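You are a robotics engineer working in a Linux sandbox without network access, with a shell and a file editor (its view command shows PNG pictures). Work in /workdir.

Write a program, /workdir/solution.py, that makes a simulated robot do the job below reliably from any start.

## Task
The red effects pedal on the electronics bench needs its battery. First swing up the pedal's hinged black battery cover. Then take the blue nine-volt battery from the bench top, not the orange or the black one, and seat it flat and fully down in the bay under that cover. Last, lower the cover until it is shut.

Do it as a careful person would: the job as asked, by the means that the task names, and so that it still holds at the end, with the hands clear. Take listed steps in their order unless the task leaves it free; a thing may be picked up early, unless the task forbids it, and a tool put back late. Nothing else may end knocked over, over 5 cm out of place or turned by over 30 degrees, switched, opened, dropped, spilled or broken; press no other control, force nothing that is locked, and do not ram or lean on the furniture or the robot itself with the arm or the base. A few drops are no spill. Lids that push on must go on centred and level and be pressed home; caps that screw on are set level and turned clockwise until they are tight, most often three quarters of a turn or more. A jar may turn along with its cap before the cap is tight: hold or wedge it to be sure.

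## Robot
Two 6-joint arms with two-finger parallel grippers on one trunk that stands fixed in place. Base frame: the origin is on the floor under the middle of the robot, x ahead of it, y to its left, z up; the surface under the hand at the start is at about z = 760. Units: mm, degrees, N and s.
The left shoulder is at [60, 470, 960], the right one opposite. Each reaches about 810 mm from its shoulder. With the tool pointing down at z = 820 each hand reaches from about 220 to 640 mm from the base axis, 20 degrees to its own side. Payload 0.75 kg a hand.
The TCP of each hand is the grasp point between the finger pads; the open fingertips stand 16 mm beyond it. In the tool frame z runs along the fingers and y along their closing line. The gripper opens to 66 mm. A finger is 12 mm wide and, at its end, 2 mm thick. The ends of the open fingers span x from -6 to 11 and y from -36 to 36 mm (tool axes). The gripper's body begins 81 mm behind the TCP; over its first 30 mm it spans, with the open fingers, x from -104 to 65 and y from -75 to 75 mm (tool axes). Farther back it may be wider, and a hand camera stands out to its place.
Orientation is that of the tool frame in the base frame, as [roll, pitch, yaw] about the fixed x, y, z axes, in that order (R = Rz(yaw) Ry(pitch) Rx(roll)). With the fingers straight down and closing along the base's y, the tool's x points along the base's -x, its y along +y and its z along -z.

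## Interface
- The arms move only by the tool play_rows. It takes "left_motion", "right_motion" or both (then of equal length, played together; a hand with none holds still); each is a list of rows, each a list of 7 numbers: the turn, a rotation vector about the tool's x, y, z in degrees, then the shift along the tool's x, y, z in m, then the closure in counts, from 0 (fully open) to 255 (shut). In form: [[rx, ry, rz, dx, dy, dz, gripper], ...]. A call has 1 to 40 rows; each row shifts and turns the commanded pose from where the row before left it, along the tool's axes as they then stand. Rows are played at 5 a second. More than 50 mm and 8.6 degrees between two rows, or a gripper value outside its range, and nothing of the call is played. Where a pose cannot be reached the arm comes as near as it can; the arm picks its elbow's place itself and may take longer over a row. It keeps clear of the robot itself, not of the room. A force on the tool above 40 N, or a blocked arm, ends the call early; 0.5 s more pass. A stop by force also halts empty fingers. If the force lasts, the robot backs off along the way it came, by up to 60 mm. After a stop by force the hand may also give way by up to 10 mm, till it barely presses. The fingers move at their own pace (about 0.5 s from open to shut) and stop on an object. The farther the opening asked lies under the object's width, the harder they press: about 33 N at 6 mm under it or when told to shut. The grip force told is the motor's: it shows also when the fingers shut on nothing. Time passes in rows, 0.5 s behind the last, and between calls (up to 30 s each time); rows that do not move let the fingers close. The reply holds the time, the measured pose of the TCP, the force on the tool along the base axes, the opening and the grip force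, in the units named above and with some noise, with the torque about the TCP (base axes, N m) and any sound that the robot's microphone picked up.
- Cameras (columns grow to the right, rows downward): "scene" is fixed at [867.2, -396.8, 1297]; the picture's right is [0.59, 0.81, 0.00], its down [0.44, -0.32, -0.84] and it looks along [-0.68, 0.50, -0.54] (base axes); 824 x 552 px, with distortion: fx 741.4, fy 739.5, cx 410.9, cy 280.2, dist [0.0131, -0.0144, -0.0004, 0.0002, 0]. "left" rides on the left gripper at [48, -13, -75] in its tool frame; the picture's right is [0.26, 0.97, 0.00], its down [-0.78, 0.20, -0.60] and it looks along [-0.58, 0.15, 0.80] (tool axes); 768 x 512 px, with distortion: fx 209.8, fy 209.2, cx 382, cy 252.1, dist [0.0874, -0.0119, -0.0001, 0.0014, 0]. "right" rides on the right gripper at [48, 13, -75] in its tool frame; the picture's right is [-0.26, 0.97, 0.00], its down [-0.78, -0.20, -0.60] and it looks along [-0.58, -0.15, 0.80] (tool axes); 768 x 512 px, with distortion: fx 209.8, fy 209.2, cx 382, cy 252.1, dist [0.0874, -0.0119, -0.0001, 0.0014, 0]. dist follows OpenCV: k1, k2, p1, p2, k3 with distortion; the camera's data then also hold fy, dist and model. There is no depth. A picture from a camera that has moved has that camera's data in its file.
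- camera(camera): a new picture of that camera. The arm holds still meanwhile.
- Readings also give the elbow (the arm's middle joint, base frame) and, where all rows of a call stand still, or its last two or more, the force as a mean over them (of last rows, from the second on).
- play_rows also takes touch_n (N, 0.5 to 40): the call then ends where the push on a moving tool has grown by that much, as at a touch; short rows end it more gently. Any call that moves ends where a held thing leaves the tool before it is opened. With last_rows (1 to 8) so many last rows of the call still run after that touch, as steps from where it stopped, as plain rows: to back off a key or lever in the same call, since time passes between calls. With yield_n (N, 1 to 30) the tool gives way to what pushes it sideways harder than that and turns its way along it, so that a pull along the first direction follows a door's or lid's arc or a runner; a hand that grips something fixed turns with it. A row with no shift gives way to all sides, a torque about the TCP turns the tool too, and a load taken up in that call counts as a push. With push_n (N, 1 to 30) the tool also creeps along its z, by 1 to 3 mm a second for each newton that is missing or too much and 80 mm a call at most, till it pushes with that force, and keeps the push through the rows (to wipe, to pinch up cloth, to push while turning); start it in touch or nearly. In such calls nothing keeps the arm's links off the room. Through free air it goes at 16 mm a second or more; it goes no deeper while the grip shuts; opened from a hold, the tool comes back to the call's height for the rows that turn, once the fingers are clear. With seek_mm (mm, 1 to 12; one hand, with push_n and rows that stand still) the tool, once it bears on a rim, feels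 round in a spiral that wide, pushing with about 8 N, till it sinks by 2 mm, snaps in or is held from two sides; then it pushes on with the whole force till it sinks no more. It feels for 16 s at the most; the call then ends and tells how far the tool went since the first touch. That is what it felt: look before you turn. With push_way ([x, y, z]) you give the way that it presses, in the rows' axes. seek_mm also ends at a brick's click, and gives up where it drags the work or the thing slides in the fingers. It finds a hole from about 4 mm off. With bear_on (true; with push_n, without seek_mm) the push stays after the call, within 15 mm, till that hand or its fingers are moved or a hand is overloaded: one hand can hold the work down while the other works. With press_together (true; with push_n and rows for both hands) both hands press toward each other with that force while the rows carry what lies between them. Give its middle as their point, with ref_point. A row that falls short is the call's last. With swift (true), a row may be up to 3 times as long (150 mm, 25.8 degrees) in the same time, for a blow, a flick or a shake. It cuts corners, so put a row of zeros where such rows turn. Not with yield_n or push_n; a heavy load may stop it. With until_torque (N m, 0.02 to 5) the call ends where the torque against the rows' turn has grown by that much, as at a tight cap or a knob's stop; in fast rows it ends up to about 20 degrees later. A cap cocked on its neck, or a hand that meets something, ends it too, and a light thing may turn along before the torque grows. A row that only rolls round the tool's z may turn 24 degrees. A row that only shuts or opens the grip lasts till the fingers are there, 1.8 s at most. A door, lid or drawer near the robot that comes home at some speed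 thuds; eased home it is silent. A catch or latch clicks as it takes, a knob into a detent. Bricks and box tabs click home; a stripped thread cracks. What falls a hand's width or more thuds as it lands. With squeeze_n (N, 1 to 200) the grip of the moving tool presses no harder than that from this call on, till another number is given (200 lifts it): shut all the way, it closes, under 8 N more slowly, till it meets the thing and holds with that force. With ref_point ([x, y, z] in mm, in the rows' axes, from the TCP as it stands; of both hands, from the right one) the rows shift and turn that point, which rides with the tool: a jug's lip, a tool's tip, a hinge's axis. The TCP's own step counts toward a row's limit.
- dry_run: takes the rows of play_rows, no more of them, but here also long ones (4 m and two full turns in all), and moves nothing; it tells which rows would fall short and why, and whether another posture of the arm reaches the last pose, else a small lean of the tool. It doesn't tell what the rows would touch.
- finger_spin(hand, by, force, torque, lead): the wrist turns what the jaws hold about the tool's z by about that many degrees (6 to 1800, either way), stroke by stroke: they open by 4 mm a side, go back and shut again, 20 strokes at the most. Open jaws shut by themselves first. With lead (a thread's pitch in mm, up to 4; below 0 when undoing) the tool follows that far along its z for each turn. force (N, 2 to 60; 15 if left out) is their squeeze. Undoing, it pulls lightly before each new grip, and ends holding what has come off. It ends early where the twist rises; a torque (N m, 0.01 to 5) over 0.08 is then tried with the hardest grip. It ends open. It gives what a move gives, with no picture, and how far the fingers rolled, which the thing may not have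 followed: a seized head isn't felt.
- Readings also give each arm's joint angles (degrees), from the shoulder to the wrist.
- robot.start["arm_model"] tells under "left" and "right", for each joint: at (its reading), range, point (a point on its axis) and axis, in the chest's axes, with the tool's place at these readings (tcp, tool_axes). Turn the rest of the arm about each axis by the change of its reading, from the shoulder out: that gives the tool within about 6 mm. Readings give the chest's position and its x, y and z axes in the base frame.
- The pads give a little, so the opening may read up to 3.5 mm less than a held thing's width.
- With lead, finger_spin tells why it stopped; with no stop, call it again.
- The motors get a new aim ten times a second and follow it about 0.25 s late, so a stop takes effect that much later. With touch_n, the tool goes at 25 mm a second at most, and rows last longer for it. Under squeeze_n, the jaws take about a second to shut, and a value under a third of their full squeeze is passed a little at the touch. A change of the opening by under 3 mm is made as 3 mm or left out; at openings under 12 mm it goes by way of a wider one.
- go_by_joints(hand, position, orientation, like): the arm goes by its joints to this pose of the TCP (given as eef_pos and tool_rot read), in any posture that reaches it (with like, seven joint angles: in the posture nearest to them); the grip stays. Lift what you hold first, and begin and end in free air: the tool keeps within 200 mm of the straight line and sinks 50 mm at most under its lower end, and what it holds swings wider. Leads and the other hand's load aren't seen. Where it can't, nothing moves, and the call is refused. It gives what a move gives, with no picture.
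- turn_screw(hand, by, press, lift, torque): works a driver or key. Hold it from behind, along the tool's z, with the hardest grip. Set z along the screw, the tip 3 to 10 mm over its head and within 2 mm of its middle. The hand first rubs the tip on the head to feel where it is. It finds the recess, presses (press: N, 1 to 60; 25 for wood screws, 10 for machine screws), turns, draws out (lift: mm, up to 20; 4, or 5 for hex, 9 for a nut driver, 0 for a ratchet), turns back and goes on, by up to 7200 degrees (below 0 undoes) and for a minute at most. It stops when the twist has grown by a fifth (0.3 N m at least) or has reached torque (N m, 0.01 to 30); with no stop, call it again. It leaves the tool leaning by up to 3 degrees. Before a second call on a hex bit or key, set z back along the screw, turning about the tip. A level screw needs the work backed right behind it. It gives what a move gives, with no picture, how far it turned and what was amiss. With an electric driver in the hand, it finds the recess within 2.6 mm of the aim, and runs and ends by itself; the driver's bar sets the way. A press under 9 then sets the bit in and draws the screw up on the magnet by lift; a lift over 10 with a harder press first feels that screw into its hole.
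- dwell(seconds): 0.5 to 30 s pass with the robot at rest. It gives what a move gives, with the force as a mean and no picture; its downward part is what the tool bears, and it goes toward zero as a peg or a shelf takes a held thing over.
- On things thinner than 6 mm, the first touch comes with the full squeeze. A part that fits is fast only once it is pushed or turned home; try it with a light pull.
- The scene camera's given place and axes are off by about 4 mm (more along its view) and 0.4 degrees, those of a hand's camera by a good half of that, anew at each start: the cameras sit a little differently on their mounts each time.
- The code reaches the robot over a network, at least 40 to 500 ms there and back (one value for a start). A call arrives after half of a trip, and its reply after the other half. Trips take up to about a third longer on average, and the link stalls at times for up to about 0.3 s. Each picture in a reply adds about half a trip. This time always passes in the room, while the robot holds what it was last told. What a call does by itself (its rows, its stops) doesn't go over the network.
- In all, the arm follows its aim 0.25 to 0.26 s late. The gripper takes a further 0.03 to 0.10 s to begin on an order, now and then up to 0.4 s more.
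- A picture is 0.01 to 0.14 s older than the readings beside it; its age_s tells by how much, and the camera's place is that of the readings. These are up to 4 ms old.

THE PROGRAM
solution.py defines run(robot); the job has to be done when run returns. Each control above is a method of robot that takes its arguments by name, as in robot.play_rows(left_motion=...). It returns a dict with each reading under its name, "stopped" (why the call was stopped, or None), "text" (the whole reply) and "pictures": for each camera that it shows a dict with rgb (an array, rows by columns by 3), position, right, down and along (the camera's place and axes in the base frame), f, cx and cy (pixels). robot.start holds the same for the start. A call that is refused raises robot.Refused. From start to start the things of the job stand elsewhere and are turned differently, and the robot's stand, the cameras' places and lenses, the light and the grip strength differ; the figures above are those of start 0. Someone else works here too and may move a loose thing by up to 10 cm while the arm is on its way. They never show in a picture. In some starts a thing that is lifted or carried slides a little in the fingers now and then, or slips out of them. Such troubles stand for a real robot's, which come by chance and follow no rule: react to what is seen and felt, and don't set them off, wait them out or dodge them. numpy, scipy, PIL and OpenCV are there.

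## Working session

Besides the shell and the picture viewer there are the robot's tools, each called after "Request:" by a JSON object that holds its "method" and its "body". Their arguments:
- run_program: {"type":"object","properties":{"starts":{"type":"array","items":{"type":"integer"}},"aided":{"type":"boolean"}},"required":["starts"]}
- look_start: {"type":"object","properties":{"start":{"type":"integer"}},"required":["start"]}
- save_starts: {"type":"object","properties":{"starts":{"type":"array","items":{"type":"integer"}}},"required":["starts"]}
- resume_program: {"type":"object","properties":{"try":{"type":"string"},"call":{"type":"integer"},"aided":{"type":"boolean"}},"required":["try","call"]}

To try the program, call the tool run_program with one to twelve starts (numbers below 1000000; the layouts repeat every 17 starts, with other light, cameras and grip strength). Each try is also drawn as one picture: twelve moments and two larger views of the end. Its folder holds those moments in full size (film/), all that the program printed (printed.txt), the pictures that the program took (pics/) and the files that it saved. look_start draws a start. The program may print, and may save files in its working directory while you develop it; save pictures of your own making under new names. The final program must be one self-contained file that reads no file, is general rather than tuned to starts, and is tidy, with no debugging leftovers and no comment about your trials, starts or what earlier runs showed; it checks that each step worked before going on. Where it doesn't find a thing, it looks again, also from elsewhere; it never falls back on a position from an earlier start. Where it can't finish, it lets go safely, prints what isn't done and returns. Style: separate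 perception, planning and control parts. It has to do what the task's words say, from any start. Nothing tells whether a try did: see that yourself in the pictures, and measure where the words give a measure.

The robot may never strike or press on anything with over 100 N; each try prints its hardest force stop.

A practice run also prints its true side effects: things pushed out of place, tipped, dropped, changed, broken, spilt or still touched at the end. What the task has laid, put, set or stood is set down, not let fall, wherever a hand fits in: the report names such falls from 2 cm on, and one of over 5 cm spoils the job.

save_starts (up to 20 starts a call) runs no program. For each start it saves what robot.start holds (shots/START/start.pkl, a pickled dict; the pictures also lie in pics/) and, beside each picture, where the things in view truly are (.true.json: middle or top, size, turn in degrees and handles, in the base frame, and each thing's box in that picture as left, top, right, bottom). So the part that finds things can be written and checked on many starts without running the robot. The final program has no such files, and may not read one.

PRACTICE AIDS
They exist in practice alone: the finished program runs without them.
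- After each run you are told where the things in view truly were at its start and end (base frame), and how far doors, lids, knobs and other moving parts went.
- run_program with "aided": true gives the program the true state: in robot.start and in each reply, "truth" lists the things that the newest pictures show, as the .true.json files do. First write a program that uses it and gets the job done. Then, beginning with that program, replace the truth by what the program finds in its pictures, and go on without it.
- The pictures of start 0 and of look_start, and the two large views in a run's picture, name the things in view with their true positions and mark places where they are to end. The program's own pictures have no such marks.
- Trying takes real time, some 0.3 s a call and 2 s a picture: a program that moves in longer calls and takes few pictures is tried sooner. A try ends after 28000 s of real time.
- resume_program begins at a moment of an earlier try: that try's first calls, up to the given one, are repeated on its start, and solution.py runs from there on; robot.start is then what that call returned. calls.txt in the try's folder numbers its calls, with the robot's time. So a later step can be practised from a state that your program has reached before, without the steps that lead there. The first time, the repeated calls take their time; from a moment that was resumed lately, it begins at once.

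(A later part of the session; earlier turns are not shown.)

Request:
{"method": "run_program", "body": {"starts": [30,0,8,16,19,1,4,5]}}

```text
start 30: the program ran to its end; ended at 75 s after 41 calls; force stops 0; side effects: none; picture: runs/016_start30/film.png
truly, at the start (base frame, mm): overdrive battery cover middle [521.0, -50.0, 802.0], turned to -0.0 degrees (shut 0.0, open 100.0); nine-volt battery middle [454.0, 26.0, 768.0], turned -29.0 degrees; overdrive battery bay top [527.0, -50.0, 778.0], turned -90.0 degrees; pick punch lever middle [555.0, -320.0, 903.0], turned to -0.0 degrees (shut 0.0, open 50.0); battery tester load button middle [514.0, 160.0, 792.0], slid to -0.0 (shut 0.0, open 3.0); battery tester middle [550.0, 160.0, 779.0], turned -90.0 degrees; second red patch lead plug middle [510.0, 293.0, 766.0], turned -179.0 degrees; overdrive footswitch middle [584.0, -50.0, 810.0], slid to -0.0 (shut 0.0, open 3.0); celluloid strip middle [570.0, -185.0, 762.0], turned -84.0 degrees; celluloid strip middle [570.0, -185.0, 761.0], turned -90.0 degrees; nine-volt battery middle [585.0, 60.0, 768.0], turned -82.0 degrees; overdrive level knob middle [616.0, -72.0, 813.0], turned to 135.0 degrees (shut 0.0, open 270.0); overdrive pedal middle [570.0, -50.0, 782.0], turned -90.0 degrees; overdrive drive knob middle [616.0, -28.0, 813.0], turned to 67.5 degrees (shut 0.0, open 270.0); second blue patch lead plug middle [580.0, 283.0, 766.0], turned -179.0 degrees; metronome pendulum middle [544.0, -502.0, 884.0], turned to 0.0 degrees (shut -30.0, open 30.0)
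truly, at the end (base frame, mm): overdrive battery cover middle [523.0, -46.0, 810.0], turned to 12.6 degrees (shut 0.0, open 100.0); nine-volt battery middle [454.0, 26.0, 768.0], turned -29.0 degrees; overdrive battery bay top [528.0, -47.0, 778.0], turned -91.0 degrees; overdrive footswitch middle [585.0, -48.0, 810.0], slid to -0.0 (shut 0.0, open 3.0); overdrive drive knob middle [617.0, -27.0, 813.0], turned to 67.5 degrees (shut 0.0, open 270.0); overdrive pedal middle [571.0, -48.0, 782.0], turned -91.0 degrees; overdrive level knob middle [616.0, -71.0, 813.0], turned to 135.0 degrees (shut 0.0, open 270.0); nine-volt battery middle [585.0, 60.0, 768.0], turned -82.0 degrees; vacuum tube middle [706.0, 40.0, 821.0], turned -90.0 degrees; battery tester load button middle [514.0, 160.0, 792.0], slid to -0.0 (shut 0.0, open 3.0); battery tester middle [550.0, 160.0, 779.0], turned -90.0 degrees; celluloid strip middle [570.0, -185.0, 762.0], turned -84.0 degrees; celluloid strip middle [570.0, -185.0, 761.0], turned -90.0 degrees; solder reel middle [727.0, -70.0, 786.0], turned -90.0 degrees; tube holder middle [730.0, 90.0, 774.0], turned -90.0 degrees; wired jack plug middle [710.0, -195.0, 796.0], turned -90.0 degrees
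truly, parts that move: overdrive battery cover turns from 0 (shut) to 100 (open) degrees: -0 at the start, -0 to 12.7 on the way, 12.6 at the end; pick punch lever turns from 0 (shut) to 50 (open) degrees: -0 at the start, -0 to -0 on the way, -0 at the end; battery tester load button slides from 0 (shut) to 3 (open) mm: -0 at the start, -0 to -0 on the way, -0 at the end; overdrive footswitch slides from 0 (shut) to 3 (open) mm: -0 at the start, -0 to -0 on the way, -0 at the end; overdrive level knob turns from 0 (shut) to 270 (open) degrees: 135 at the start, 135 to 135 on the way, 135 at the end; overdrive drive knob turns from 0 (shut) to 270 (open) degrees: 67.5 at the start, 67.5 to 67.5 on the way, 67.5 at the end; metronome pendulum turns from -30 (shut) to 30 (open) degrees: 0 at the start, 0 to 0 on the way, 0 at the end; metronome tempo weight slides from 0 (shut) to 80 (open) mm: -0 at the start, -0 to -0 on the way, -0 at the end

start 0: the program ran to its end; ended at 61 s after 35 calls; force stops 0; side effects: none; picture: runs/016_start0/film.png
truly, at the start (base frame, mm): overdrive battery cover middle [521.0, -50.0, 802.0], turned to -0.0 degrees (shut 0.0, open 100.0); nine-volt battery middle [526.0, 37.0, 768.0], turned -115.0 degrees; overdrive battery bay top [527.0, -50.0, 778.0], turned -90.0 degrees; pick punch lever middle [555.0, -320.0, 903.0], turned to -0.0 degrees (shut 0.0, open 50.0); battery tester load button middle [514.0, 160.0, 792.0], slid to -0.0 (shut 0.0, open 3.0); battery tester middle [550.0, 160.0, 779.0], turned -90.0 degrees; second red patch lead plug middle [510.0, 293.0, 766.0], turned -179.0 degrees; celluloid strip middle [570.0, -185.0, 762.0], turned -84.0 degrees; celluloid strip middle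 [570.0, -185.0, 761.0], turned -90.0 degrees; nine-volt battery middle [585.0, 60.0, 768.0], turned -82.0 degrees; metronome pendulum middle [544.0, -502.0, 884.0], turned to 0.0 degrees (shut -30.0, open 30.0); second blue patch lead plug middle [580.0, 283.0, 766.0], turned -179.0 degrees; overdrive footswitch middle [584.0, -50.0, 810.0], slid to -0.0 (shut 0.0, open 3.0); overdrive level knob middle [616.0, -72.0, 813.0], turned to 135.0 degrees (shut 0.0, open 270.0); overdrive drive knob middle [616.0, -28.0, 813.0], turned to 67.5 degrees (shut 0.0, open 270.0); overdrive pedal middle [570.0, -50.0, 782.0], turned -90.0 degrees
truly, at the end (base frame, mm): overdrive battery cover middle [521.0, -51.0, 806.0], turned to 6.6 degrees (shut 0.0, open 100.0); nine-volt battery middle [526.0, 37.0, 768.0], turned -115.0 degrees; overdrive battery bay top [527.0, -51.0, 778.0], turned -90.0 degrees; overdrive footswitch middle [584.0, -50.0, 810.0], slid to -0.0 (shut 0.0, open 3.0); overdrive level knob middle [616.0, -72.0, 813.0], turned to 135.0 degrees (shut 0.0, open 270.0); overdrive drive knob middle [616.0, -28.0, 813.0], turned to 67.5 degrees (shut 0.0, open 270.0); overdrive pedal middle [570.0, -50.0, 782.0], turned -90.0 degrees; celluloid strip middle [570.0, -185.0, 762.0], turned -84.0 degrees; celluloid strip middle [570.0, -185.0, 761.0], turned -90.0 degrees; nine-volt battery middle [585.0, 60.0, 768.0], turned -82.0 degrees; solder reel middle [727.0, -70.0, 786.0], turned -90.0 degrees; plug soldering jig middle [710.0, -200.0, 780.0], turned -90.0 degrees; vacuum tube middle [706.0, 40.0, 821.0], turned -90.0 degrees; pick punch lever middle [555.0, -320.0, 903.0], turned to -0.0 degrees (shut 0.0, open 50.0); battery tester load button middle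 [514.0, 160.0, 792.0], slid to -0.0 (shut 0.0, open 3.0); battery tester middle [550.0, 160.0, 779.0], turned -90.0 degrees
truly, parts that move: overdrive battery cover turns from 0 (shut) to 100 (open) degrees: -0 at the start, -0 to 6.7 on the way, 6.6 at the end; pick punch lever turns from 0 (shut) to 50 (open) degrees: -0 at the start, -0 to -0 on the way, -0 at the end; battery tester load button slides from 0 (shut) to 3 (open) mm: -0 at the start, -0 to -0 on the way, -0 at the end; metronome pendulum turns from -30 (shut) to 30 (open) degrees: 0 at the start, 0 to 0 on the way, 0 at the end; overdrive footswitch slides from 0 (shut) to 3 (open) mm: -0 at the start, -0 to -0 on the way, -0 at the end; overdrive level knob turns from 0 (shut) to 270 (open) degrees: 135 at the start, 135 to 135 on the way, 135 at the end; overdrive drive knob turns from 0 (shut) to 270 (open) degrees: 67.5 at the start, 67.5 to 67.5 on the way, 67.5 at the end

start 8: the program ran to its end; ended at 72 s after 38 calls; force stops 0; side effects: none; picture: runs/016_start8/film.png
truly, at the start (base frame, mm): overdrive battery cover middle [521.0, -50.0, 802.0], turned to -0.0 degrees (shut 0.0, open 100.0); nine-volt battery middle [428.0, 110.0, 768.0], turned -47.0 degrees; overdrive battery bay top [527.0, -50.0, 778.0], turned -90.0 degrees; battery tester load button middle [514.0, 160.0, 792.0], slid to -0.0 (shut 0.0, open 3.0); battery tester middle [550.0, 160.0, 779.0], turned -90.0 degrees; nine-volt battery middle [585.0, 60.0, 768.0], turned -82.0 degrees; overdrive footswitch middle [584.0, -50.0, 810.0], slid to -0.0 (shut 0.0, open 3.0); second red patch lead plug middle [510.0, 293.0, 766.0], turned -179.0 degrees; overdrive drive knob middle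 [616.0, -28.0, 813.0], turned to 67.5 degrees (shut 0.0, open 270.0); overdrive pedal middle [570.0, -50.0, 782.0], turned -90.0 degrees; overdrive level knob middle [616.0, -72.0, 813.0], turned to 135.0 degrees (shut 0.0, open 270.0); second blue patch lead plug middle [580.0, 283.0, 766.0], turned -179.0 degrees; vacuum tube middle [706.0, 90.0, 821.0], turned -90.0 degrees; vacuum tube middle [706.0, 140.0, 821.0], turned -90.0 degrees; vacuum tube middle [706.0, 40.0, 821.0], turned -90.0 degrees; pick punch lever middle [555.0, -320.0, 903.0], turned to -0.0 degrees (shut 0.0, open 50.0)
truly, at the end (base frame, mm): overdrive battery cover middle [523.0, -47.0, 809.0], turned to 11.0 degrees (shut 0.0, open 100.0); overdrive battery bay top [528.0, -47.0, 778.0], turned -91.0 degrees; overdrive footswitch middle [585.0, -48.0, 810.0], slid to -0.0 (shut 0.0, open 3.0); overdrive drive knob middle [618.0, -27.0, 813.0], turned to 67.5 degrees (shut 0.0, open 270.0); overdrive pedal middle [571.0, -48.0, 782.0], turned -91.0 degrees; overdrive level knob middle [617.0, -71.0, 813.0], turned to 135.0 degrees (shut 0.0, open 270.0); nine-volt battery middle [585.0, 60.0, 768.0], turned -82.0 degrees; vacuum tube middle [706.0, 40.0, 821.0], turned -90.0 degrees; battery tester load button middle [514.0, 160.0, 792.0], slid to -0.0 (shut 0.0, open 3.0); battery tester middle [550.0, 160.0, 779.0], turned -90.0 degrees; celluloid strip middle [570.0, -185.0, 762.0], turned -84.0 degrees; celluloid strip middle [570.0, -185.0, 761.0], turned -90.0 degrees; tube holder middle [730.0, 90.0, 774.0], turned -90.0 degrees; solder reel middle [727.0, -70.0, 786.0], turned -90.0 degrees; wired jack plug middle [710.0, -195.0, 796.0], turned -90.0 degrees; plug soldering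 jig middle [710.0, -200.0, 780.0], turned -90.0 degrees
truly, parts that move: overdrive battery cover turns from 0 (shut) to 100 (open) degrees: -0 at the start, -0 to 11 on the way, 11 at the end; battery tester load button slides from 0 (shut) to 3 (open) mm: -0 at the start, -0 to -0 on the way, -0 at the end; overdrive footswitch slides from 0 (shut) to 3 (open) mm: -0 at the start, -0 to -0 on the way, -0 at the end; overdrive drive knob turns from 0 (shut) to 270 (open) degrees: 67.5 at the start, 67.5 to 67.5 on the way, 67.5 at the end; overdrive level knob turns from 0 (shut) to 270 (open) degrees: 135 at the start, 135 to 135 on the way, 135 at the end; pick punch lever turns from 0 (shut) to 50 (open) degrees: -0 at the start, -0 to -0 on the way, -0 at the end; metronome pendulum turns from -30 (shut) to 30 (open) degrees: 0 at the start, 0 to 0 on the way, 0 at the end; metronome tempo weight slides from 0 (shut) to 80 (open) mm: -0 at the start, -0 to -0 on the way, -0 at the end

start 16: the program crashed; ended at 25 s after 8 calls; force stops 0; side effects: none; picture: runs/016_start16/film.png
truly, at the start (base frame, mm): overdrive battery cover middle [521.0, -50.0, 802.0], turned to -0.0 degrees (shut 0.0, open 100.0); nine-volt battery middle [381.0, 110.0, 768.0], turned -124.0 degrees; overdrive battery bay top [527.0, -50.0, 778.0], turned -90.0 degrees; battery tester load button middle [514.0, 160.0, 792.0], slid to -0.0 (shut 0.0, open 3.0); battery tester middle [550.0, 160.0, 779.0], turned -90.0 degrees; pick punch lever middle [555.0, -320.0, 903.0], turned to -0.0 degrees (shut 0.0, open 50.0); nine-volt battery middle [585.0, 60.0, 768.0], turned -82.0 degrees; overdrive footswitch middle [584.0, -50.0, 810.0], slid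 to -0.0 (shut 0.0, open 3.0); second red patch lead plug middle [510.0, 293.0, 766.0], turned -179.0 degrees; overdrive drive knob middle [616.0, -28.0, 813.0], turned to 67.5 degrees (shut 0.0, open 270.0); overdrive pedal middle [570.0, -50.0, 782.0], turned -90.0 degrees; overdrive level knob middle [616.0, -72.0, 813.0], turned to 135.0 degrees (shut 0.0, open 270.0); second blue patch lead plug middle [580.0, 283.0, 766.0], turned -179.0 degrees; vacuum tube middle [706.0, 90.0, 821.0], turned -90.0 degrees; vacuum tube middle [706.0, 140.0, 821.0], turned -90.0 degrees; celluloid strip middle [570.0, -185.0, 762.0], turned -84.0 degrees
truly, at the end (base frame, mm): overdrive battery cover middle [521.0, -50.0, 802.0], turned to -0.0 degrees (shut 0.0, open 100.0); nine-volt battery middle [381.0, 110.0, 768.0], turned -124.0 degrees; overdrive battery bay top [527.0, -50.0, 778.0], turned -90.0 degrees; overdrive footswitch middle [584.0, -50.0, 810.0], slid to -0.0 (shut 0.0, open 3.0); overdrive pedal middle [570.0, -50.0, 782.0], turned -90.0 degrees; overdrive level knob middle [616.0, -72.0, 813.0], turned to 135.0 degrees (shut 0.0, open 270.0); overdrive drive knob middle [616.0, -28.0, 813.0], turned to 67.5 degrees (shut 0.0, open 270.0); celluloid strip middle [570.0, -185.0, 762.0], turned -84.0 degrees; celluloid strip middle [570.0, -185.0, 761.0], turned -90.0 degrees; nine-volt battery middle [585.0, 60.0, 768.0], turned -82.0 degrees; battery tester load button middle [514.0, 160.0, 792.0], slid to -0.0 (shut 0.0, open 3.0); pick punch lever middle [555.0, -320.0, 903.0], turned to -0.0 degrees (shut 0.0, open 50.0); battery tester middle [550.0, 160.0, 779.0], turned -90.0 degrees; vacuum tube middle [706.0, 40.0, 821.0], turned -90.0 degrees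; wired jack plug middle [710.0, -195.0, 796.0], turned -90.0 degrees; vacuum tube middle [706.0, 90.0, 821.0], turned -90.0 degrees
truly, parts that move: overdrive battery cover turns from 0 (shut) to 100 (open) degrees: -0 at the start, -0 to -0 on the way, -0 at the end; battery tester load button slides from 0 (shut) to 3 (open) mm: -0 at the start, -0 to -0 on the way, -0 at the end; pick punch lever turns from 0 (shut) to 50 (open) degrees: -0 at the start, -0 to -0 on the way, -0 at the end; overdrive footswitch slides from 0 (shut) to 3 (open) mm: -0 at the start, -0 to -0 on the way, -0 at the end; overdrive drive knob turns from 0 (shut) to 270 (open) degrees: 67.5 at the start, 67.5 to 67.5 on the way, 67.5 at the end; overdrive level knob turns from 0 (shut) to 270 (open) degrees: 135 at the start, 135 to 135 on the way, 135 at the end
Traceback (most recent call last):
  File "solution.py", line 1516, in run
    try: _run(_Robot(robot))
         ~~~~^^^^^^^^^^^^^^^
  File "solution.py", line 1549, in _run
    job=Job(robot); job.survey(); _exp(job)
                                  ~~~~^^^^^
  File "solution.py", line 1525, in _exp
    self.inspect(self.use(arm.side))
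    ~~~~~~~~~~~~^^^^^^^^^^^^^^^^^^^^
  File "solution.py", line 1291, in inspect
    self.sight_pedal(arm)
    ~~~~~~~~~~~~~~~~^^^^^
  File "solution.py", line 1274, in sight_pedal
    raise Trouble("the pedal is not to be seen")
<run_path>.Trouble: the pedal is not to be seen

start 19: the program ran to its end; ended at 76 s after 37 calls; force stops 0; side effects: none; picture: runs/016_start19/film.png
truly, at the start (base frame, mm): overdrive battery cover middle [521.0, -50.0, 802.0], turned to -0.0 degrees (shut 0.0, open 100.0); nine-volt battery middle [431.0, 139.0, 768.0], turned 1.0 degrees; overdrive battery bay top [527.0, -50.0, 778.0], turned -90.0 degrees; battery tester load button middle [514.0, 160.0, 792.0], slid to -0.0 (shut 0.0, open 3.0); battery tester middle [550.0, 160.0, 779.0], turned -90.0 degrees; second red patch lead plug middle [510.0, 293.0, 766.0], turned -179.0 degrees; nine-volt battery middle [585.0, 60.0, 768.0], turned -82.0 degrees; pick punch lever middle [555.0, -320.0, 903.0], turned to -0.0 degrees (shut 0.0, open 50.0); overdrive footswitch middle [584.0, -50.0, 810.0], slid to -0.0 (shut 0.0, open 3.0); second blue patch lead plug middle [580.0, 283.0, 766.0], turned -179.0 degrees; overdrive drive knob middle [616.0, -28.0, 813.0], turned to 67.5 degrees (shut 0.0, open 270.0); overdrive pedal middle [570.0, -50.0, 782.0], turned -90.0 degrees; vacuum tube middle [706.0, 140.0, 821.0], turned -90.0 degrees; overdrive level knob middle [616.0, -72.0, 813.0], turned to 135.0 degrees (shut 0.0, open 270.0); vacuum tube middle [706.0, 90.0, 821.0], turned -90.0 degrees; vacuum tube middle [706.0, 40.0, 821.0], turned -90.0 degrees
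truly, at the end (base frame, mm): overdrive battery cover middle [522.0, -51.0, 806.0], turned to 6.0 degrees (shut 0.0, open 100.0); nine-volt battery middle [431.0, 139.0, 768.0], turned 1.0 degrees; overdrive battery bay top [527.0, -51.0, 778.0], turned -89.0 degrees; overdrive footswitch middle [584.0, -51.0, 810.0], slid to -0.0 (shut 0.0, open 3.0); overdrive level knob middle [617.0, -72.0, 813.0], turned to 135.0 degrees (shut 0.0, open 270.0); overdrive drive knob middle [616.0, -28.0, 813.0], turned to 67.5 degrees (shut 0.0, open 270.0); overdrive pedal middle [570.0, -51.0, 782.0], turned -89.0 degrees; celluloid strip middle [570.0, -185.0, 762.0], turned -84.0 degrees; celluloid strip middle [570.0, -185.0, 761.0], turned -90.0 degrees; nine-volt battery middle [585.0, 60.0, 768.0], turned -82.0 degrees; solder reel middle [727.0, -70.0, 786.0], turned -90.0 degrees; plug soldering jig middle [710.0, -200.0, 780.0], turned -90.0 degrees; vacuum tube middle [706.0, 40.0, 821.0], turned -90.0 degrees; pick punch lever middle [555.0, -320.0, 903.0], turned to -0.0 degrees (shut 0.0, open 50.0); battery tester load button middle [514.0, 160.0, 792.0], slid to -0.0 (shut 0.0, open 3.0); battery tester middle [550.0, 160.0, 779.0], turned -90.0 degrees
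truly, parts that move: overdrive battery cover turns from 0 (shut) to 100 (open) degrees: -0 at the start, -0 to 6 on the way, 6 at the end; battery tester load button slides from 0 (shut) to 3 (open) mm: -0 at the start, -0 to -0 on the way, -0 at the end; pick punch lever turns from 0 (shut) to 50 (open) degrees: -0 at the start, -0 to -0 on the way, -0 at the end; overdrive footswitch slides from 0 (shut) to 3 (open) mm: -0 at the start, -0 to -0 on the way, -0 at the end; overdrive drive knob turns from 0 (shut) to 270 (open) degrees: 67.5 at the start, 67.5 to 67.5 on the way, 67.5 at the end; overdrive level knob turns from 0 (shut) to 270 (open) degrees: 135 at the start, 135 to 135 on the way, 135 at the end

start 1: the program crashed; ended at 6 s after 1 calls; force stops 0; side effects: none; picture: runs/016_start1/film.png
truly, at the start (base frame, mm): overdrive battery cover middle [521.0, -100.0, 802.0], turned to -0.0 degrees (shut 0.0, open 100.0); nine-volt battery middle [458.0, -113.0, 768.0], turned -72.0 degrees; overdrive battery bay top [527.0, -100.0, 778.0], turned -90.0 degrees; battery tester load button middle [514.0, 110.0, 792.0], slid to -0.0 (shut 0.0, open 3.0); pick punch lever middle [555.0, -370.0, 903.0], turned to -0.0 degrees (shut 0.0, open 50.0); battery tester middle [550.0, 110.0, 779.0], turned -90.0 degrees; overdrive footswitch middle [584.0, -100.0, 810.0], slid to -0.0 (shut 0.0, open 3.0); nine-volt battery middle [585.0, 10.0, 768.0], turned -82.0 degrees; overdrive drive knob middle [616.0, -78.0, 813.0], turned to 67.5 degrees (shut 0.0, open 270.0); overdrive pedal middle [570.0, -100.0, 782.0], turned -90.0 degrees; second red patch lead plug middle [510.0, 243.0, 766.0], turned -179.0 degrees; overdrive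 level knob middle [616.0, -122.0, 813.0], turned to 135.0 degrees (shut 0.0, open 270.0); celluloid strip middle [570.0, -235.0, 762.0], turned -84.0 degrees; celluloid strip middle [570.0, -235.0, 761.0], turned -90.0 degrees; second blue patch lead plug middle [580.0, 233.0, 766.0], turned -179.0 degrees; vacuum tube middle [706.0, 40.0, 821.0], turned -90.0 degrees
truly, at the end (base frame, mm): overdrive battery cover middle [521.0, -100.0, 802.0], turned to -0.0 degrees (shut 0.0, open 100.0); nine-volt battery middle [458.0, -113.0, 768.0], turned -72.0 degrees; overdrive battery bay top [527.0, -100.0, 778.0], turned -90.0 degrees; battery tester load button middle [514.0, 110.0, 792.0], slid to -0.0 (shut 0.0, open 3.0); pick punch lever middle [555.0, -370.0, 903.0], turned to -0.0 degrees (shut 0.0, open 50.0); battery tester middle [550.0, 110.0, 779.0], turned -90.0 degrees; overdrive footswitch middle [584.0, -100.0, 810.0], slid to -0.0 (shut 0.0, open 3.0); nine-volt battery middle [585.0, 10.0, 768.0], turned -82.0 degrees; overdrive drive knob middle [616.0, -78.0, 813.0], turned to 67.5 degrees (shut 0.0, open 270.0); overdrive pedal middle [570.0, -100.0, 782.0], turned -90.0 degrees; second red patch lead plug middle [510.0, 243.0, 766.0], turned -179.0 degrees; overdrive level knob middle [616.0, -122.0, 813.0], turned to 135.0 degrees (shut 0.0, open 270.0); celluloid strip middle [570.0, -235.0, 762.0], turned -84.0 degrees; celluloid strip middle [570.0, -235.0, 761.0], turned -90.0 degrees; second blue patch lead plug middle [580.0, 233.0, 766.0], turned -179.0 degrees; metronome pendulum middle [544.0, -552.0, 884.0], turned to 0.0 degrees (shut -30.0, open 30.0)
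truly, parts that move: overdrive battery cover turns from 0 (shut) to 100 (open) degrees: -0 at the start, -0 to -0 on the way, -0 at the end; battery tester load button slides from 0 (shut) to 3 (open) mm: -0 at the start, -0 to -0 on the way, -0 at the end; pick punch lever turns from 0 (shut) to 50 (open) degrees: -0 at the start, -0 to -0 on the way, -0 at the end; overdrive footswitch slides from 0 (shut) to 3 (open) mm: -0 at the start, -0 to -0 on the way, -0 at the end; overdrive drive knob turns from 0 (shut) to 270 (open) degrees: 67.5 at the start, 67.5 to 67.5 on the way, 67.5 at the end; overdrive level knob turns from 0 (shut) to 270 (open) degrees: 135 at the start, 135 to 135 on the way, 135 at the end; metronome pendulum turns from -30 (shut) to 30 (open) degrees: 0 at the start, 0 to 0 on the way, 0 at the end
Traceback (most recent call last):
  File "solution.py", line 1516, in run
    try: _run(_Robot(robot))
         ~~~~^^^^^^^^^^^^^^^
  File "solution.py", line 1549, in _run
    job=Job(robot); job.survey(); _exp(job)
                                  ~~~~^^^^^
  File "solution.py", line 1525, in _exp
    self.inspect(self.use(arm.side))
    ~~~~~~~~~~~~^^^^^^^^^^^^^^^^^^^^
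  File "solution.py", line 1289, in inspect
    self.travel(arm, lookout_pose(arm.side, self.scene))
    ~~~~~~~~~~~^^^^^^^^^^^^^^^^^^^^^^^^^^^^^^^^^^^^^^^^^
  File "solution.py", line 1237, in travel
    if not arm.follow(route(arm.linkage, room, arm.joints(), target, round(arm.opening()))):
                      ~~~~~^^^^^^^^^^^^^^^^^^^^^^^^^^^^^^^^^^^^^^^^^^^^^^^^^^^^^^^^^^^^^^^
  File "solution.py", line 832, in route
    raise Trouble("a place is out of reach")
<run_path>.Trouble: a place is out of reach

start 4: the program ran to its end; ended at 71 s after 37 calls; force stops 0; side effects: none; picture: runs/016_start4/film.png
truly, at the start (base frame, mm): overdrive battery cover middle [521.0, -100.0, 802.0], turned to -0.0 degrees (shut 0.0, open 100.0); nine-volt battery middle [448.0, -92.0, 768.0], turned 179.0 degrees; overdrive battery bay top [527.0, -100.0, 778.0], turned -90.0 degrees; pick punch lever middle [555.0, -370.0, 903.0], turned to -0.0 degrees (shut 0.0, open 50.0); battery tester load button middle [514.0, 110.0, 792.0], slid to -0.0 (shut 0.0, open 3.0); overdrive footswitch middle [584.0, -100.0, 810.0], slid to -0.0 (shut 0.0, open 3.0); battery tester middle [550.0, 110.0, 779.0], turned -90.0 degrees; celluloid strip middle [570.0, -235.0, 762.0], turned -84.0 degrees; celluloid strip middle [570.0, -235.0, 761.0], turned -90.0 degrees; overdrive level knob middle [616.0, -122.0, 813.0], turned to 135.0 degrees (shut 0.0, open 270.0); overdrive pedal middle [570.0, -100.0, 782.0], turned -90.0 degrees; overdrive drive knob middle [616.0, -78.0, 813.0], turned to 67.5 degrees (shut 0.0, open 270.0); nine-volt battery middle [585.0, 10.0, 768.0], turned -82.0 degrees; second red patch lead plug middle [510.0, 243.0, 766.0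], turned -179.0 degrees; second blue patch lead plug middle [580.0, 233.0, 766.0], turned -179.0 degrees; wired jack plug middle [710.0, -245.0, 796.0], turned -90.0 degrees
truly, at the end (base frame, mm): overdrive battery cover middle [522.0, -99.0, 807.0], turned to 8.3 degrees (shut 0.0, open 100.0); nine-volt battery middle [453.0, -25.0, 768.0], turned 178.0 degrees; overdrive battery bay top [528.0, -99.0, 778.0], turned -90.0 degrees; overdrive footswitch middle [585.0, -100.0, 810.0], slid to -0.0 (shut 0.0, open 3.0); overdrive drive knob middle [617.0, -78.0, 813.0], turned to 67.5 degrees (shut 0.0, open 270.0); overdrive pedal middle [571.0, -100.0, 782.0], turned -90.0 degrees; nine-volt battery middle [585.0, 10.0, 768.0], turned -82.0 degrees; overdrive level knob middle [617.0, -122.0, 813.0], turned to 135.0 degrees (shut 0.0, open 270.0); vacuum tube middle [706.0, -10.0, 821.0], turned -90.0 degrees; battery tester load button middle [514.0, 110.0, 792.0], slid to -0.0 (shut 0.0, open 3.0); battery tester middle [550.0, 110.0, 779.0], turned -90.0 degrees; vacuum tube middle [706.0, 40.0, 821.0], turned -90.0 degrees; celluloid strip middle [570.0, -235.0, 762.0], turned -84.0 degrees; celluloid strip middle [570.0, -235.0, 761.0], turned -90.0 degrees; vacuum tube middle [706.0, 90.0, 821.0], turned -90.0 degrees; tube holder middle [730.0, 40.0, 774.0], turned -90.0 degrees
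truly, parts that move: overdrive battery cover turns from 0 (shut) to 100 (open) degrees: -0 at the start, -0 to 8.4 on the way, 8.3 at the end; pick punch lever turns from 0 (shut) to 50 (open) degrees: -0 at the start, -0 to -0 on the way, -0 at the end; battery tester load button slides from 0 (shut) to 3 (open) mm: -0 at the start, -0 to -0 on the way, -0 at the end; overdrive footswitch slides from 0 (shut) to 3 (open) mm: -0 at the start, -0 to -0 on the way, -0 at the end; overdrive level knob turns from 0 (shut) to 270 (open) degrees: 135 at the start, 135 to 135 on the way, 135 at the end; overdrive drive knob turns from 0 (shut) to 270 (open) degrees: 67.5 at the start, 67.5 to 67.5 on the way, 67.5 at the end; metronome catch turns from 0 (shut) to 48 (open) degrees: -0 at the start, -0 to -0 on the way, -0 at the end

start 5: the program ran to its end; ended at 60 s after 35 calls; force stops 0; side effects: none; picture: runs/016_start5/film.png
truly, at the start (base frame, mm): overdrive battery cover middle [521.0, 0.0, 802.0], turned to -0.0 degrees (shut 0.0, open 100.0); nine-volt battery middle [458.0, 15.0, 768.0], turned -73.0 degrees; overdrive battery bay top [527.0, 0.0, 778.0], turned -90.0 degrees; battery tester load button middle [514.0, 210.0, 792.0], slid to -0.0 (shut 0.0, open 3.0); battery tester middle [550.0, 210.0, 779.0], turned -90.0 degrees; nine-volt battery middle [585.0, 110.0, 768.0], turned -82.0 degrees; overdrive footswitch middle [584.0, 0.0, 810.0], slid to -0.0 (shut 0.0, open 3.0); pick punch lever middle [555.0, -270.0, 903.0], turned to -0.0 degrees (shut 0.0, open 50.0); second red patch lead plug middle [510.0, 343.0, 766.0], turned -179.0 degrees; overdrive drive knob middle [616.0, 22.0, 813.0], turned to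 67.5 degrees (shut 0.0, open 270.0); overdrive pedal middle [570.0, 0.0, 782.0], turned -90.0 degrees; overdrive level knob middle [616.0, -22.0, 813.0], turned to 135.0 degrees (shut 0.0, open 270.0); second blue patch lead plug middle [580.0, 333.0, 766.0], turned -179.0 degrees; vacuum tube middle [706.0, 140.0, 821.0], turned -90.0 degrees; vacuum tube middle [706.0, 190.0, 821.0], turned -90.0 degrees; vacuum tube middle [706.0, 90.0, 821.0], turned -90.0 degrees
truly, at the end (base frame, mm): overdrive battery cover middle [521.0, 0.0, 806.0], turned to 6.4 degrees (shut 0.0, open 100.0); overdrive battery bay top [527.0, 0.0, 778.0], turned -90.0 degrees; overdrive footswitch middle [584.0, 0.0, 810.0], slid to -0.0 (shut 0.0, open 3.0); overdrive level knob middle [616.0, -22.0, 813.0], turned to 135.0 degrees (shut 0.0, open 270.0); overdrive drive knob middle [616.0, 22.0, 813.0], turned to 67.5 degrees (shut 0.0, open 270.0); overdrive pedal middle [570.0, 0.0, 782.0], turned -90.0 degrees; celluloid strip middle [570.0, -135.0, 762.0], turned -84.0 degrees; celluloid strip middle [570.0, -135.0, 761.0], turned -90.0 degrees; nine-volt battery middle [585.0, 110.0, 768.0], turned -82.0 degrees; wired jack plug middle [710.0, -144.0, 796.0], turned -90.0 degrees; plug soldering jig middle [710.0, -150.0, 780.0], turned -90.0 degrees; solder reel middle [727.0, -20.0, 786.0], turned -90.0 degrees; vacuum tube middle [706.0, 90.0, 821.0], turned -90.0 degrees; pick punch lever middle [555.0, -270.0, 903.0], turned to -0.0 degrees (shut 0.0, open 50.0); battery tester load button middle [514.0, 210.0, 792.0], slid to -0.0 (shut 0.0, open 3.0); battery tester middle [550.0, 210.0, 779.0], turned -90.0 degrees
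truly, parts that move: overdrive battery cover turns from 0 (shut) to 100 (open) degrees: -0 at the start, -0 to 6.4 on the way, 6.4 at the end; battery tester load button slides from 0 (shut) to 3 (open) mm: -0 at the start, -0 to -0 on the way, -0 at the end; overdrive footswitch slides from 0 (shut) to 3 (open) mm: -0 at the start, -0 to -0 on the way, -0 at the end; pick punch lever turns from 0 (shut) to 50 (open) degrees: -0 at the start, -0 to -0 on the way, -0 at the end; overdrive drive knob turns from 0 (shut) to 270 (open) degrees: 67.5 at the start, 67.5 to 67.5 on the way, 67.5 at the end; overdrive level knob turns from 0 (shut) to 270 (open) degrees: 135 at the start, 135 to 135 on the way, 135 at the end
```

```bash
cd /workdir/runs; for s in 30 0 8 16 19 1 4 5; do echo "--- $s"; grep -E "^\[0\] Stance|!!" 016_start$s/trace.txt | cut -c1-130;  grep STEP 016_start$s/trace.txt | tail -3 | cut -c1-110; done
```

```text
--- 30
[0] Stance(side='right', tilt=45, heading=0.0) Stance(side='left', tilt=50, heading=-75)
[33] STEP 8 up 1.6 holder up 0.2 Fo [-4.4, -9.6, -15.5] Fh [1.4, -1.0, 31.1] tilt 43.2
[34] STEP 10 up 2.5 holder up 0.2 Fo [-6.4, -7.6, -14.3] Fh [1.1, -0.9, 30.0] tilt 43.0
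[35] STEP 12 up 13.4 holder up -0.0 Fo [-8.9, -9.0, -9.4] Fh [0.7, -0.5, 30.8] tilt 43.6
--- 0
[0] Stance(side='left', tilt=50, heading=0.0) Stance(side='right', tilt=46, heading=85)
[28] STEP 2 up 0.7 holder up 0.1 Fo [-6.0, 12.5, -2.7] Fh [2.2, 0.6, 31.8] tilt 49.3
[29] STEP 4 up 6.9 holder up 0.0 Fo [2.6, -12.9, -4.3] Fh [1.7, 0.9, 31.2] tilt 49.6
--- 8
[0] Stance(side='right', tilt=45, heading=0.0) Stance(side='left', tilt=62, heading=-70)
[30] STEP 10 up 0.4 holder up 0.2 Fo [-8.0, -12.3, -16.3] Fh [-2.3, 1.7, 31.1] tilt 43.6
[31] STEP 12 up 0.7 holder up 0.2 Fo [-0.4, 1.5, -17.3] Fh [-2.0, 0.5, 31.0] tilt 43.5
[32] STEP 14 up 9.9 holder up -0.0 Fo [-8.5, -7.6, -10.0] Fh [-2.2, 1.6, 31.1] tilt 44.2
--- 16
[0] Stance(side='left', tilt=50, heading=0.0) Stance(side='right', tilt=46, heading=85)
--- 19
[0] Stance(side='left', tilt=50, heading=0.0) Stance(side='right', tilt=46, heading=85)
[30] STEP 2 up 0.4 holder up 0.1 Fo [-8.2, 15.4, -3.4] Fh [0.6, 0.6, 31.7] tilt 49.3
[31] STEP 4 up 6.1 holder up 0.0 Fo [3.0, -9.3, -5.7] Fh [0.6, 0.5, 32.4] tilt 49.3
--- 1
[0] Stance(side='right', tilt=45, heading=0.0) Stance(side='left', tilt=66, heading=-65)
--- 4
[0] Stance(side='right', tilt=45, heading=0.0) Stance(side='left', tilt=66, heading=-65)
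[29] STEP 6 up 0.4 holder up 0.1 Fo [-2.6, -4.4, -12.5] Fh [2.5, -3.4, 26.5] tilt 43.6
[30] STEP 8 up 1.1 holder up 0.1 Fo [-6.5, -10.5, -12.1] Fh [2.7, -2.5, 26.5] tilt 43.2
[31] STEP 10 up 8.2 holder up 0.0 Fo [-8.5, -8.1, -9.7] Fh [4.4, -5.8, 26.9] tilt 43.5
--- 5
[0] Stance(side='left', tilt=45, heading=0.0) Stance(side='right', tilt=50, heading=80)
[27] STEP 2 up 0.3 holder up 0.0 Fo [-10.6, 20.6, -2.5] Fh [2.8, 1.9, 31.4] tilt 44.8
[28] STEP 4 up 3.7 holder up -0.2 Fo [3.0, -11.7, -3.6] Fh [2.0, 1.4, 31.6] tilt 44.5
[29] STEP 6 up 5.3 holder up -0.2 Fo [-9.7, 12.3, -7.4] Fh [1.9, 1.1, 31.3] tilt 44.2
```

```bash
cd /workdir/dev; python3 - <<'P'
import json,glob,numpy as np
seen={}
for f in glob.glob('/workdir/shots/*/pics/*.true.json'):
    T=json.load(open(f)); T=T if isinstance(T,list) else T.get('things',T)
    S=json.load(open(f.replace(f.split('/')[-1],'000_scene.true.json'))); S=S if isinstance(S,list) else S.get('things',S)
    P=[t for t in S if t['name']=='overdrive pedal'][0]['centre']
    for t in T:
        if 'centre' in t and 'overdrive' not in t['name'] and 'nine' not in t['name']:
            c=np.array(t['centre'])-(P[0],P[1],760)
            if abs(c[1])<420 and c[0]<120: seen.setdefault((t['name'],tuple(np.round(c/5)*5)),(t.get('size'),t.get('yaw'),t.get('foot_top_z'),[np.array(h)-(P[0],P[1],760) for h in t.get('handles',[])]))
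for k,v in sorted(seen.items()): print(k[0],[int(x) for x in k[1]],v)
P
sed -n 1,40p t3.py
```

```text
battery tester [-20, 210, 20] ([85.0, 115.0, 37.0], -90.0, [760.0, 797.0], [])
battery tester load button [-55, 210, 30] (None, None, None, [array([-56., 210.,  35.])])
celluloid strip [0, -135, 0] ([50.0, 80.0, 2.0], -84.0, [761.0, 763.0], [])
metronome catch [-40, -410, 20] (None, None, None, [array([ -44., -410.,   19.])])
pick punch lever [-15, -270, 145] (None, None, None, [array([ -64., -270.,  187.])])
second blue patch lead plug [10, 335, 5] ([12.0, 12.0, 62.0], -179.0, [760.0, 773.0], [])
second red patch lead plug [-60, 345, 5] ([12.0, 12.0, 62.0], -179.0, [760.0, 773.0], [])
for f in ('p0_head','p1_model','p2_see','p3_scene','p4_kin','p5a_room','p5b_plan','dbg'): exec(open(f+'.py').read())
import time
st=pickle.load(open('../shots/0/start.pkl','rb')); L={s:Linkage(st,s) for s in ('left','right')}
for c in ((570,-100),(570,-50),(570,0),(620,0),(620,-50),(520,0)):
    S=Scene(Pose.flat(*c,760,0)); t=time.time()
    pull,hold=plan_freeing(L,S); print(c,pull,hold,L[hold.side].posture(hold.on_pedal(S)),round(time.time()-t,1))
    print('   ',plan_raising(L,S)); S.cover=97; z=plan_shutting(L,S); print('   ',z,L[z.side].posture(z.behind_cover(S,0)),Room(S).clearance(z.behind_cover(S,122)(hand_points(0))))
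    print('   ',[(round(c,1),g.side[0],g.tilt,float(k)) for c,g,k in seating_grasps(L,S)])
for s in range(17):
    T=json.load(open(glob.glob(f'../shots/{s}/pics/*scene.true.json')[0]))['things']
    b=min([t for t in T if t['name']=='nine-volt battery'],key=lambda t:t['centre'][0]); p=[t for t in T if t['name']=='overdrive pedal'][0]
    S=Scene(Pose.flat(*p['centre'][:2],760,0),97,Pose.flat(*b['centre'][:2],768.5,b['yaw'])); t=time.time()
    g,d=plan_transfer(L,S); print(s,b['centre'][:2],b['yaw'],g,round(g.strain(L,S,S.battery),1),d if not isinstance(d,Pose) else (d.p[:2],round(d.yaw),plan_transfer(L,replace(S,battery=d))),round(time.time()-t,1))
```

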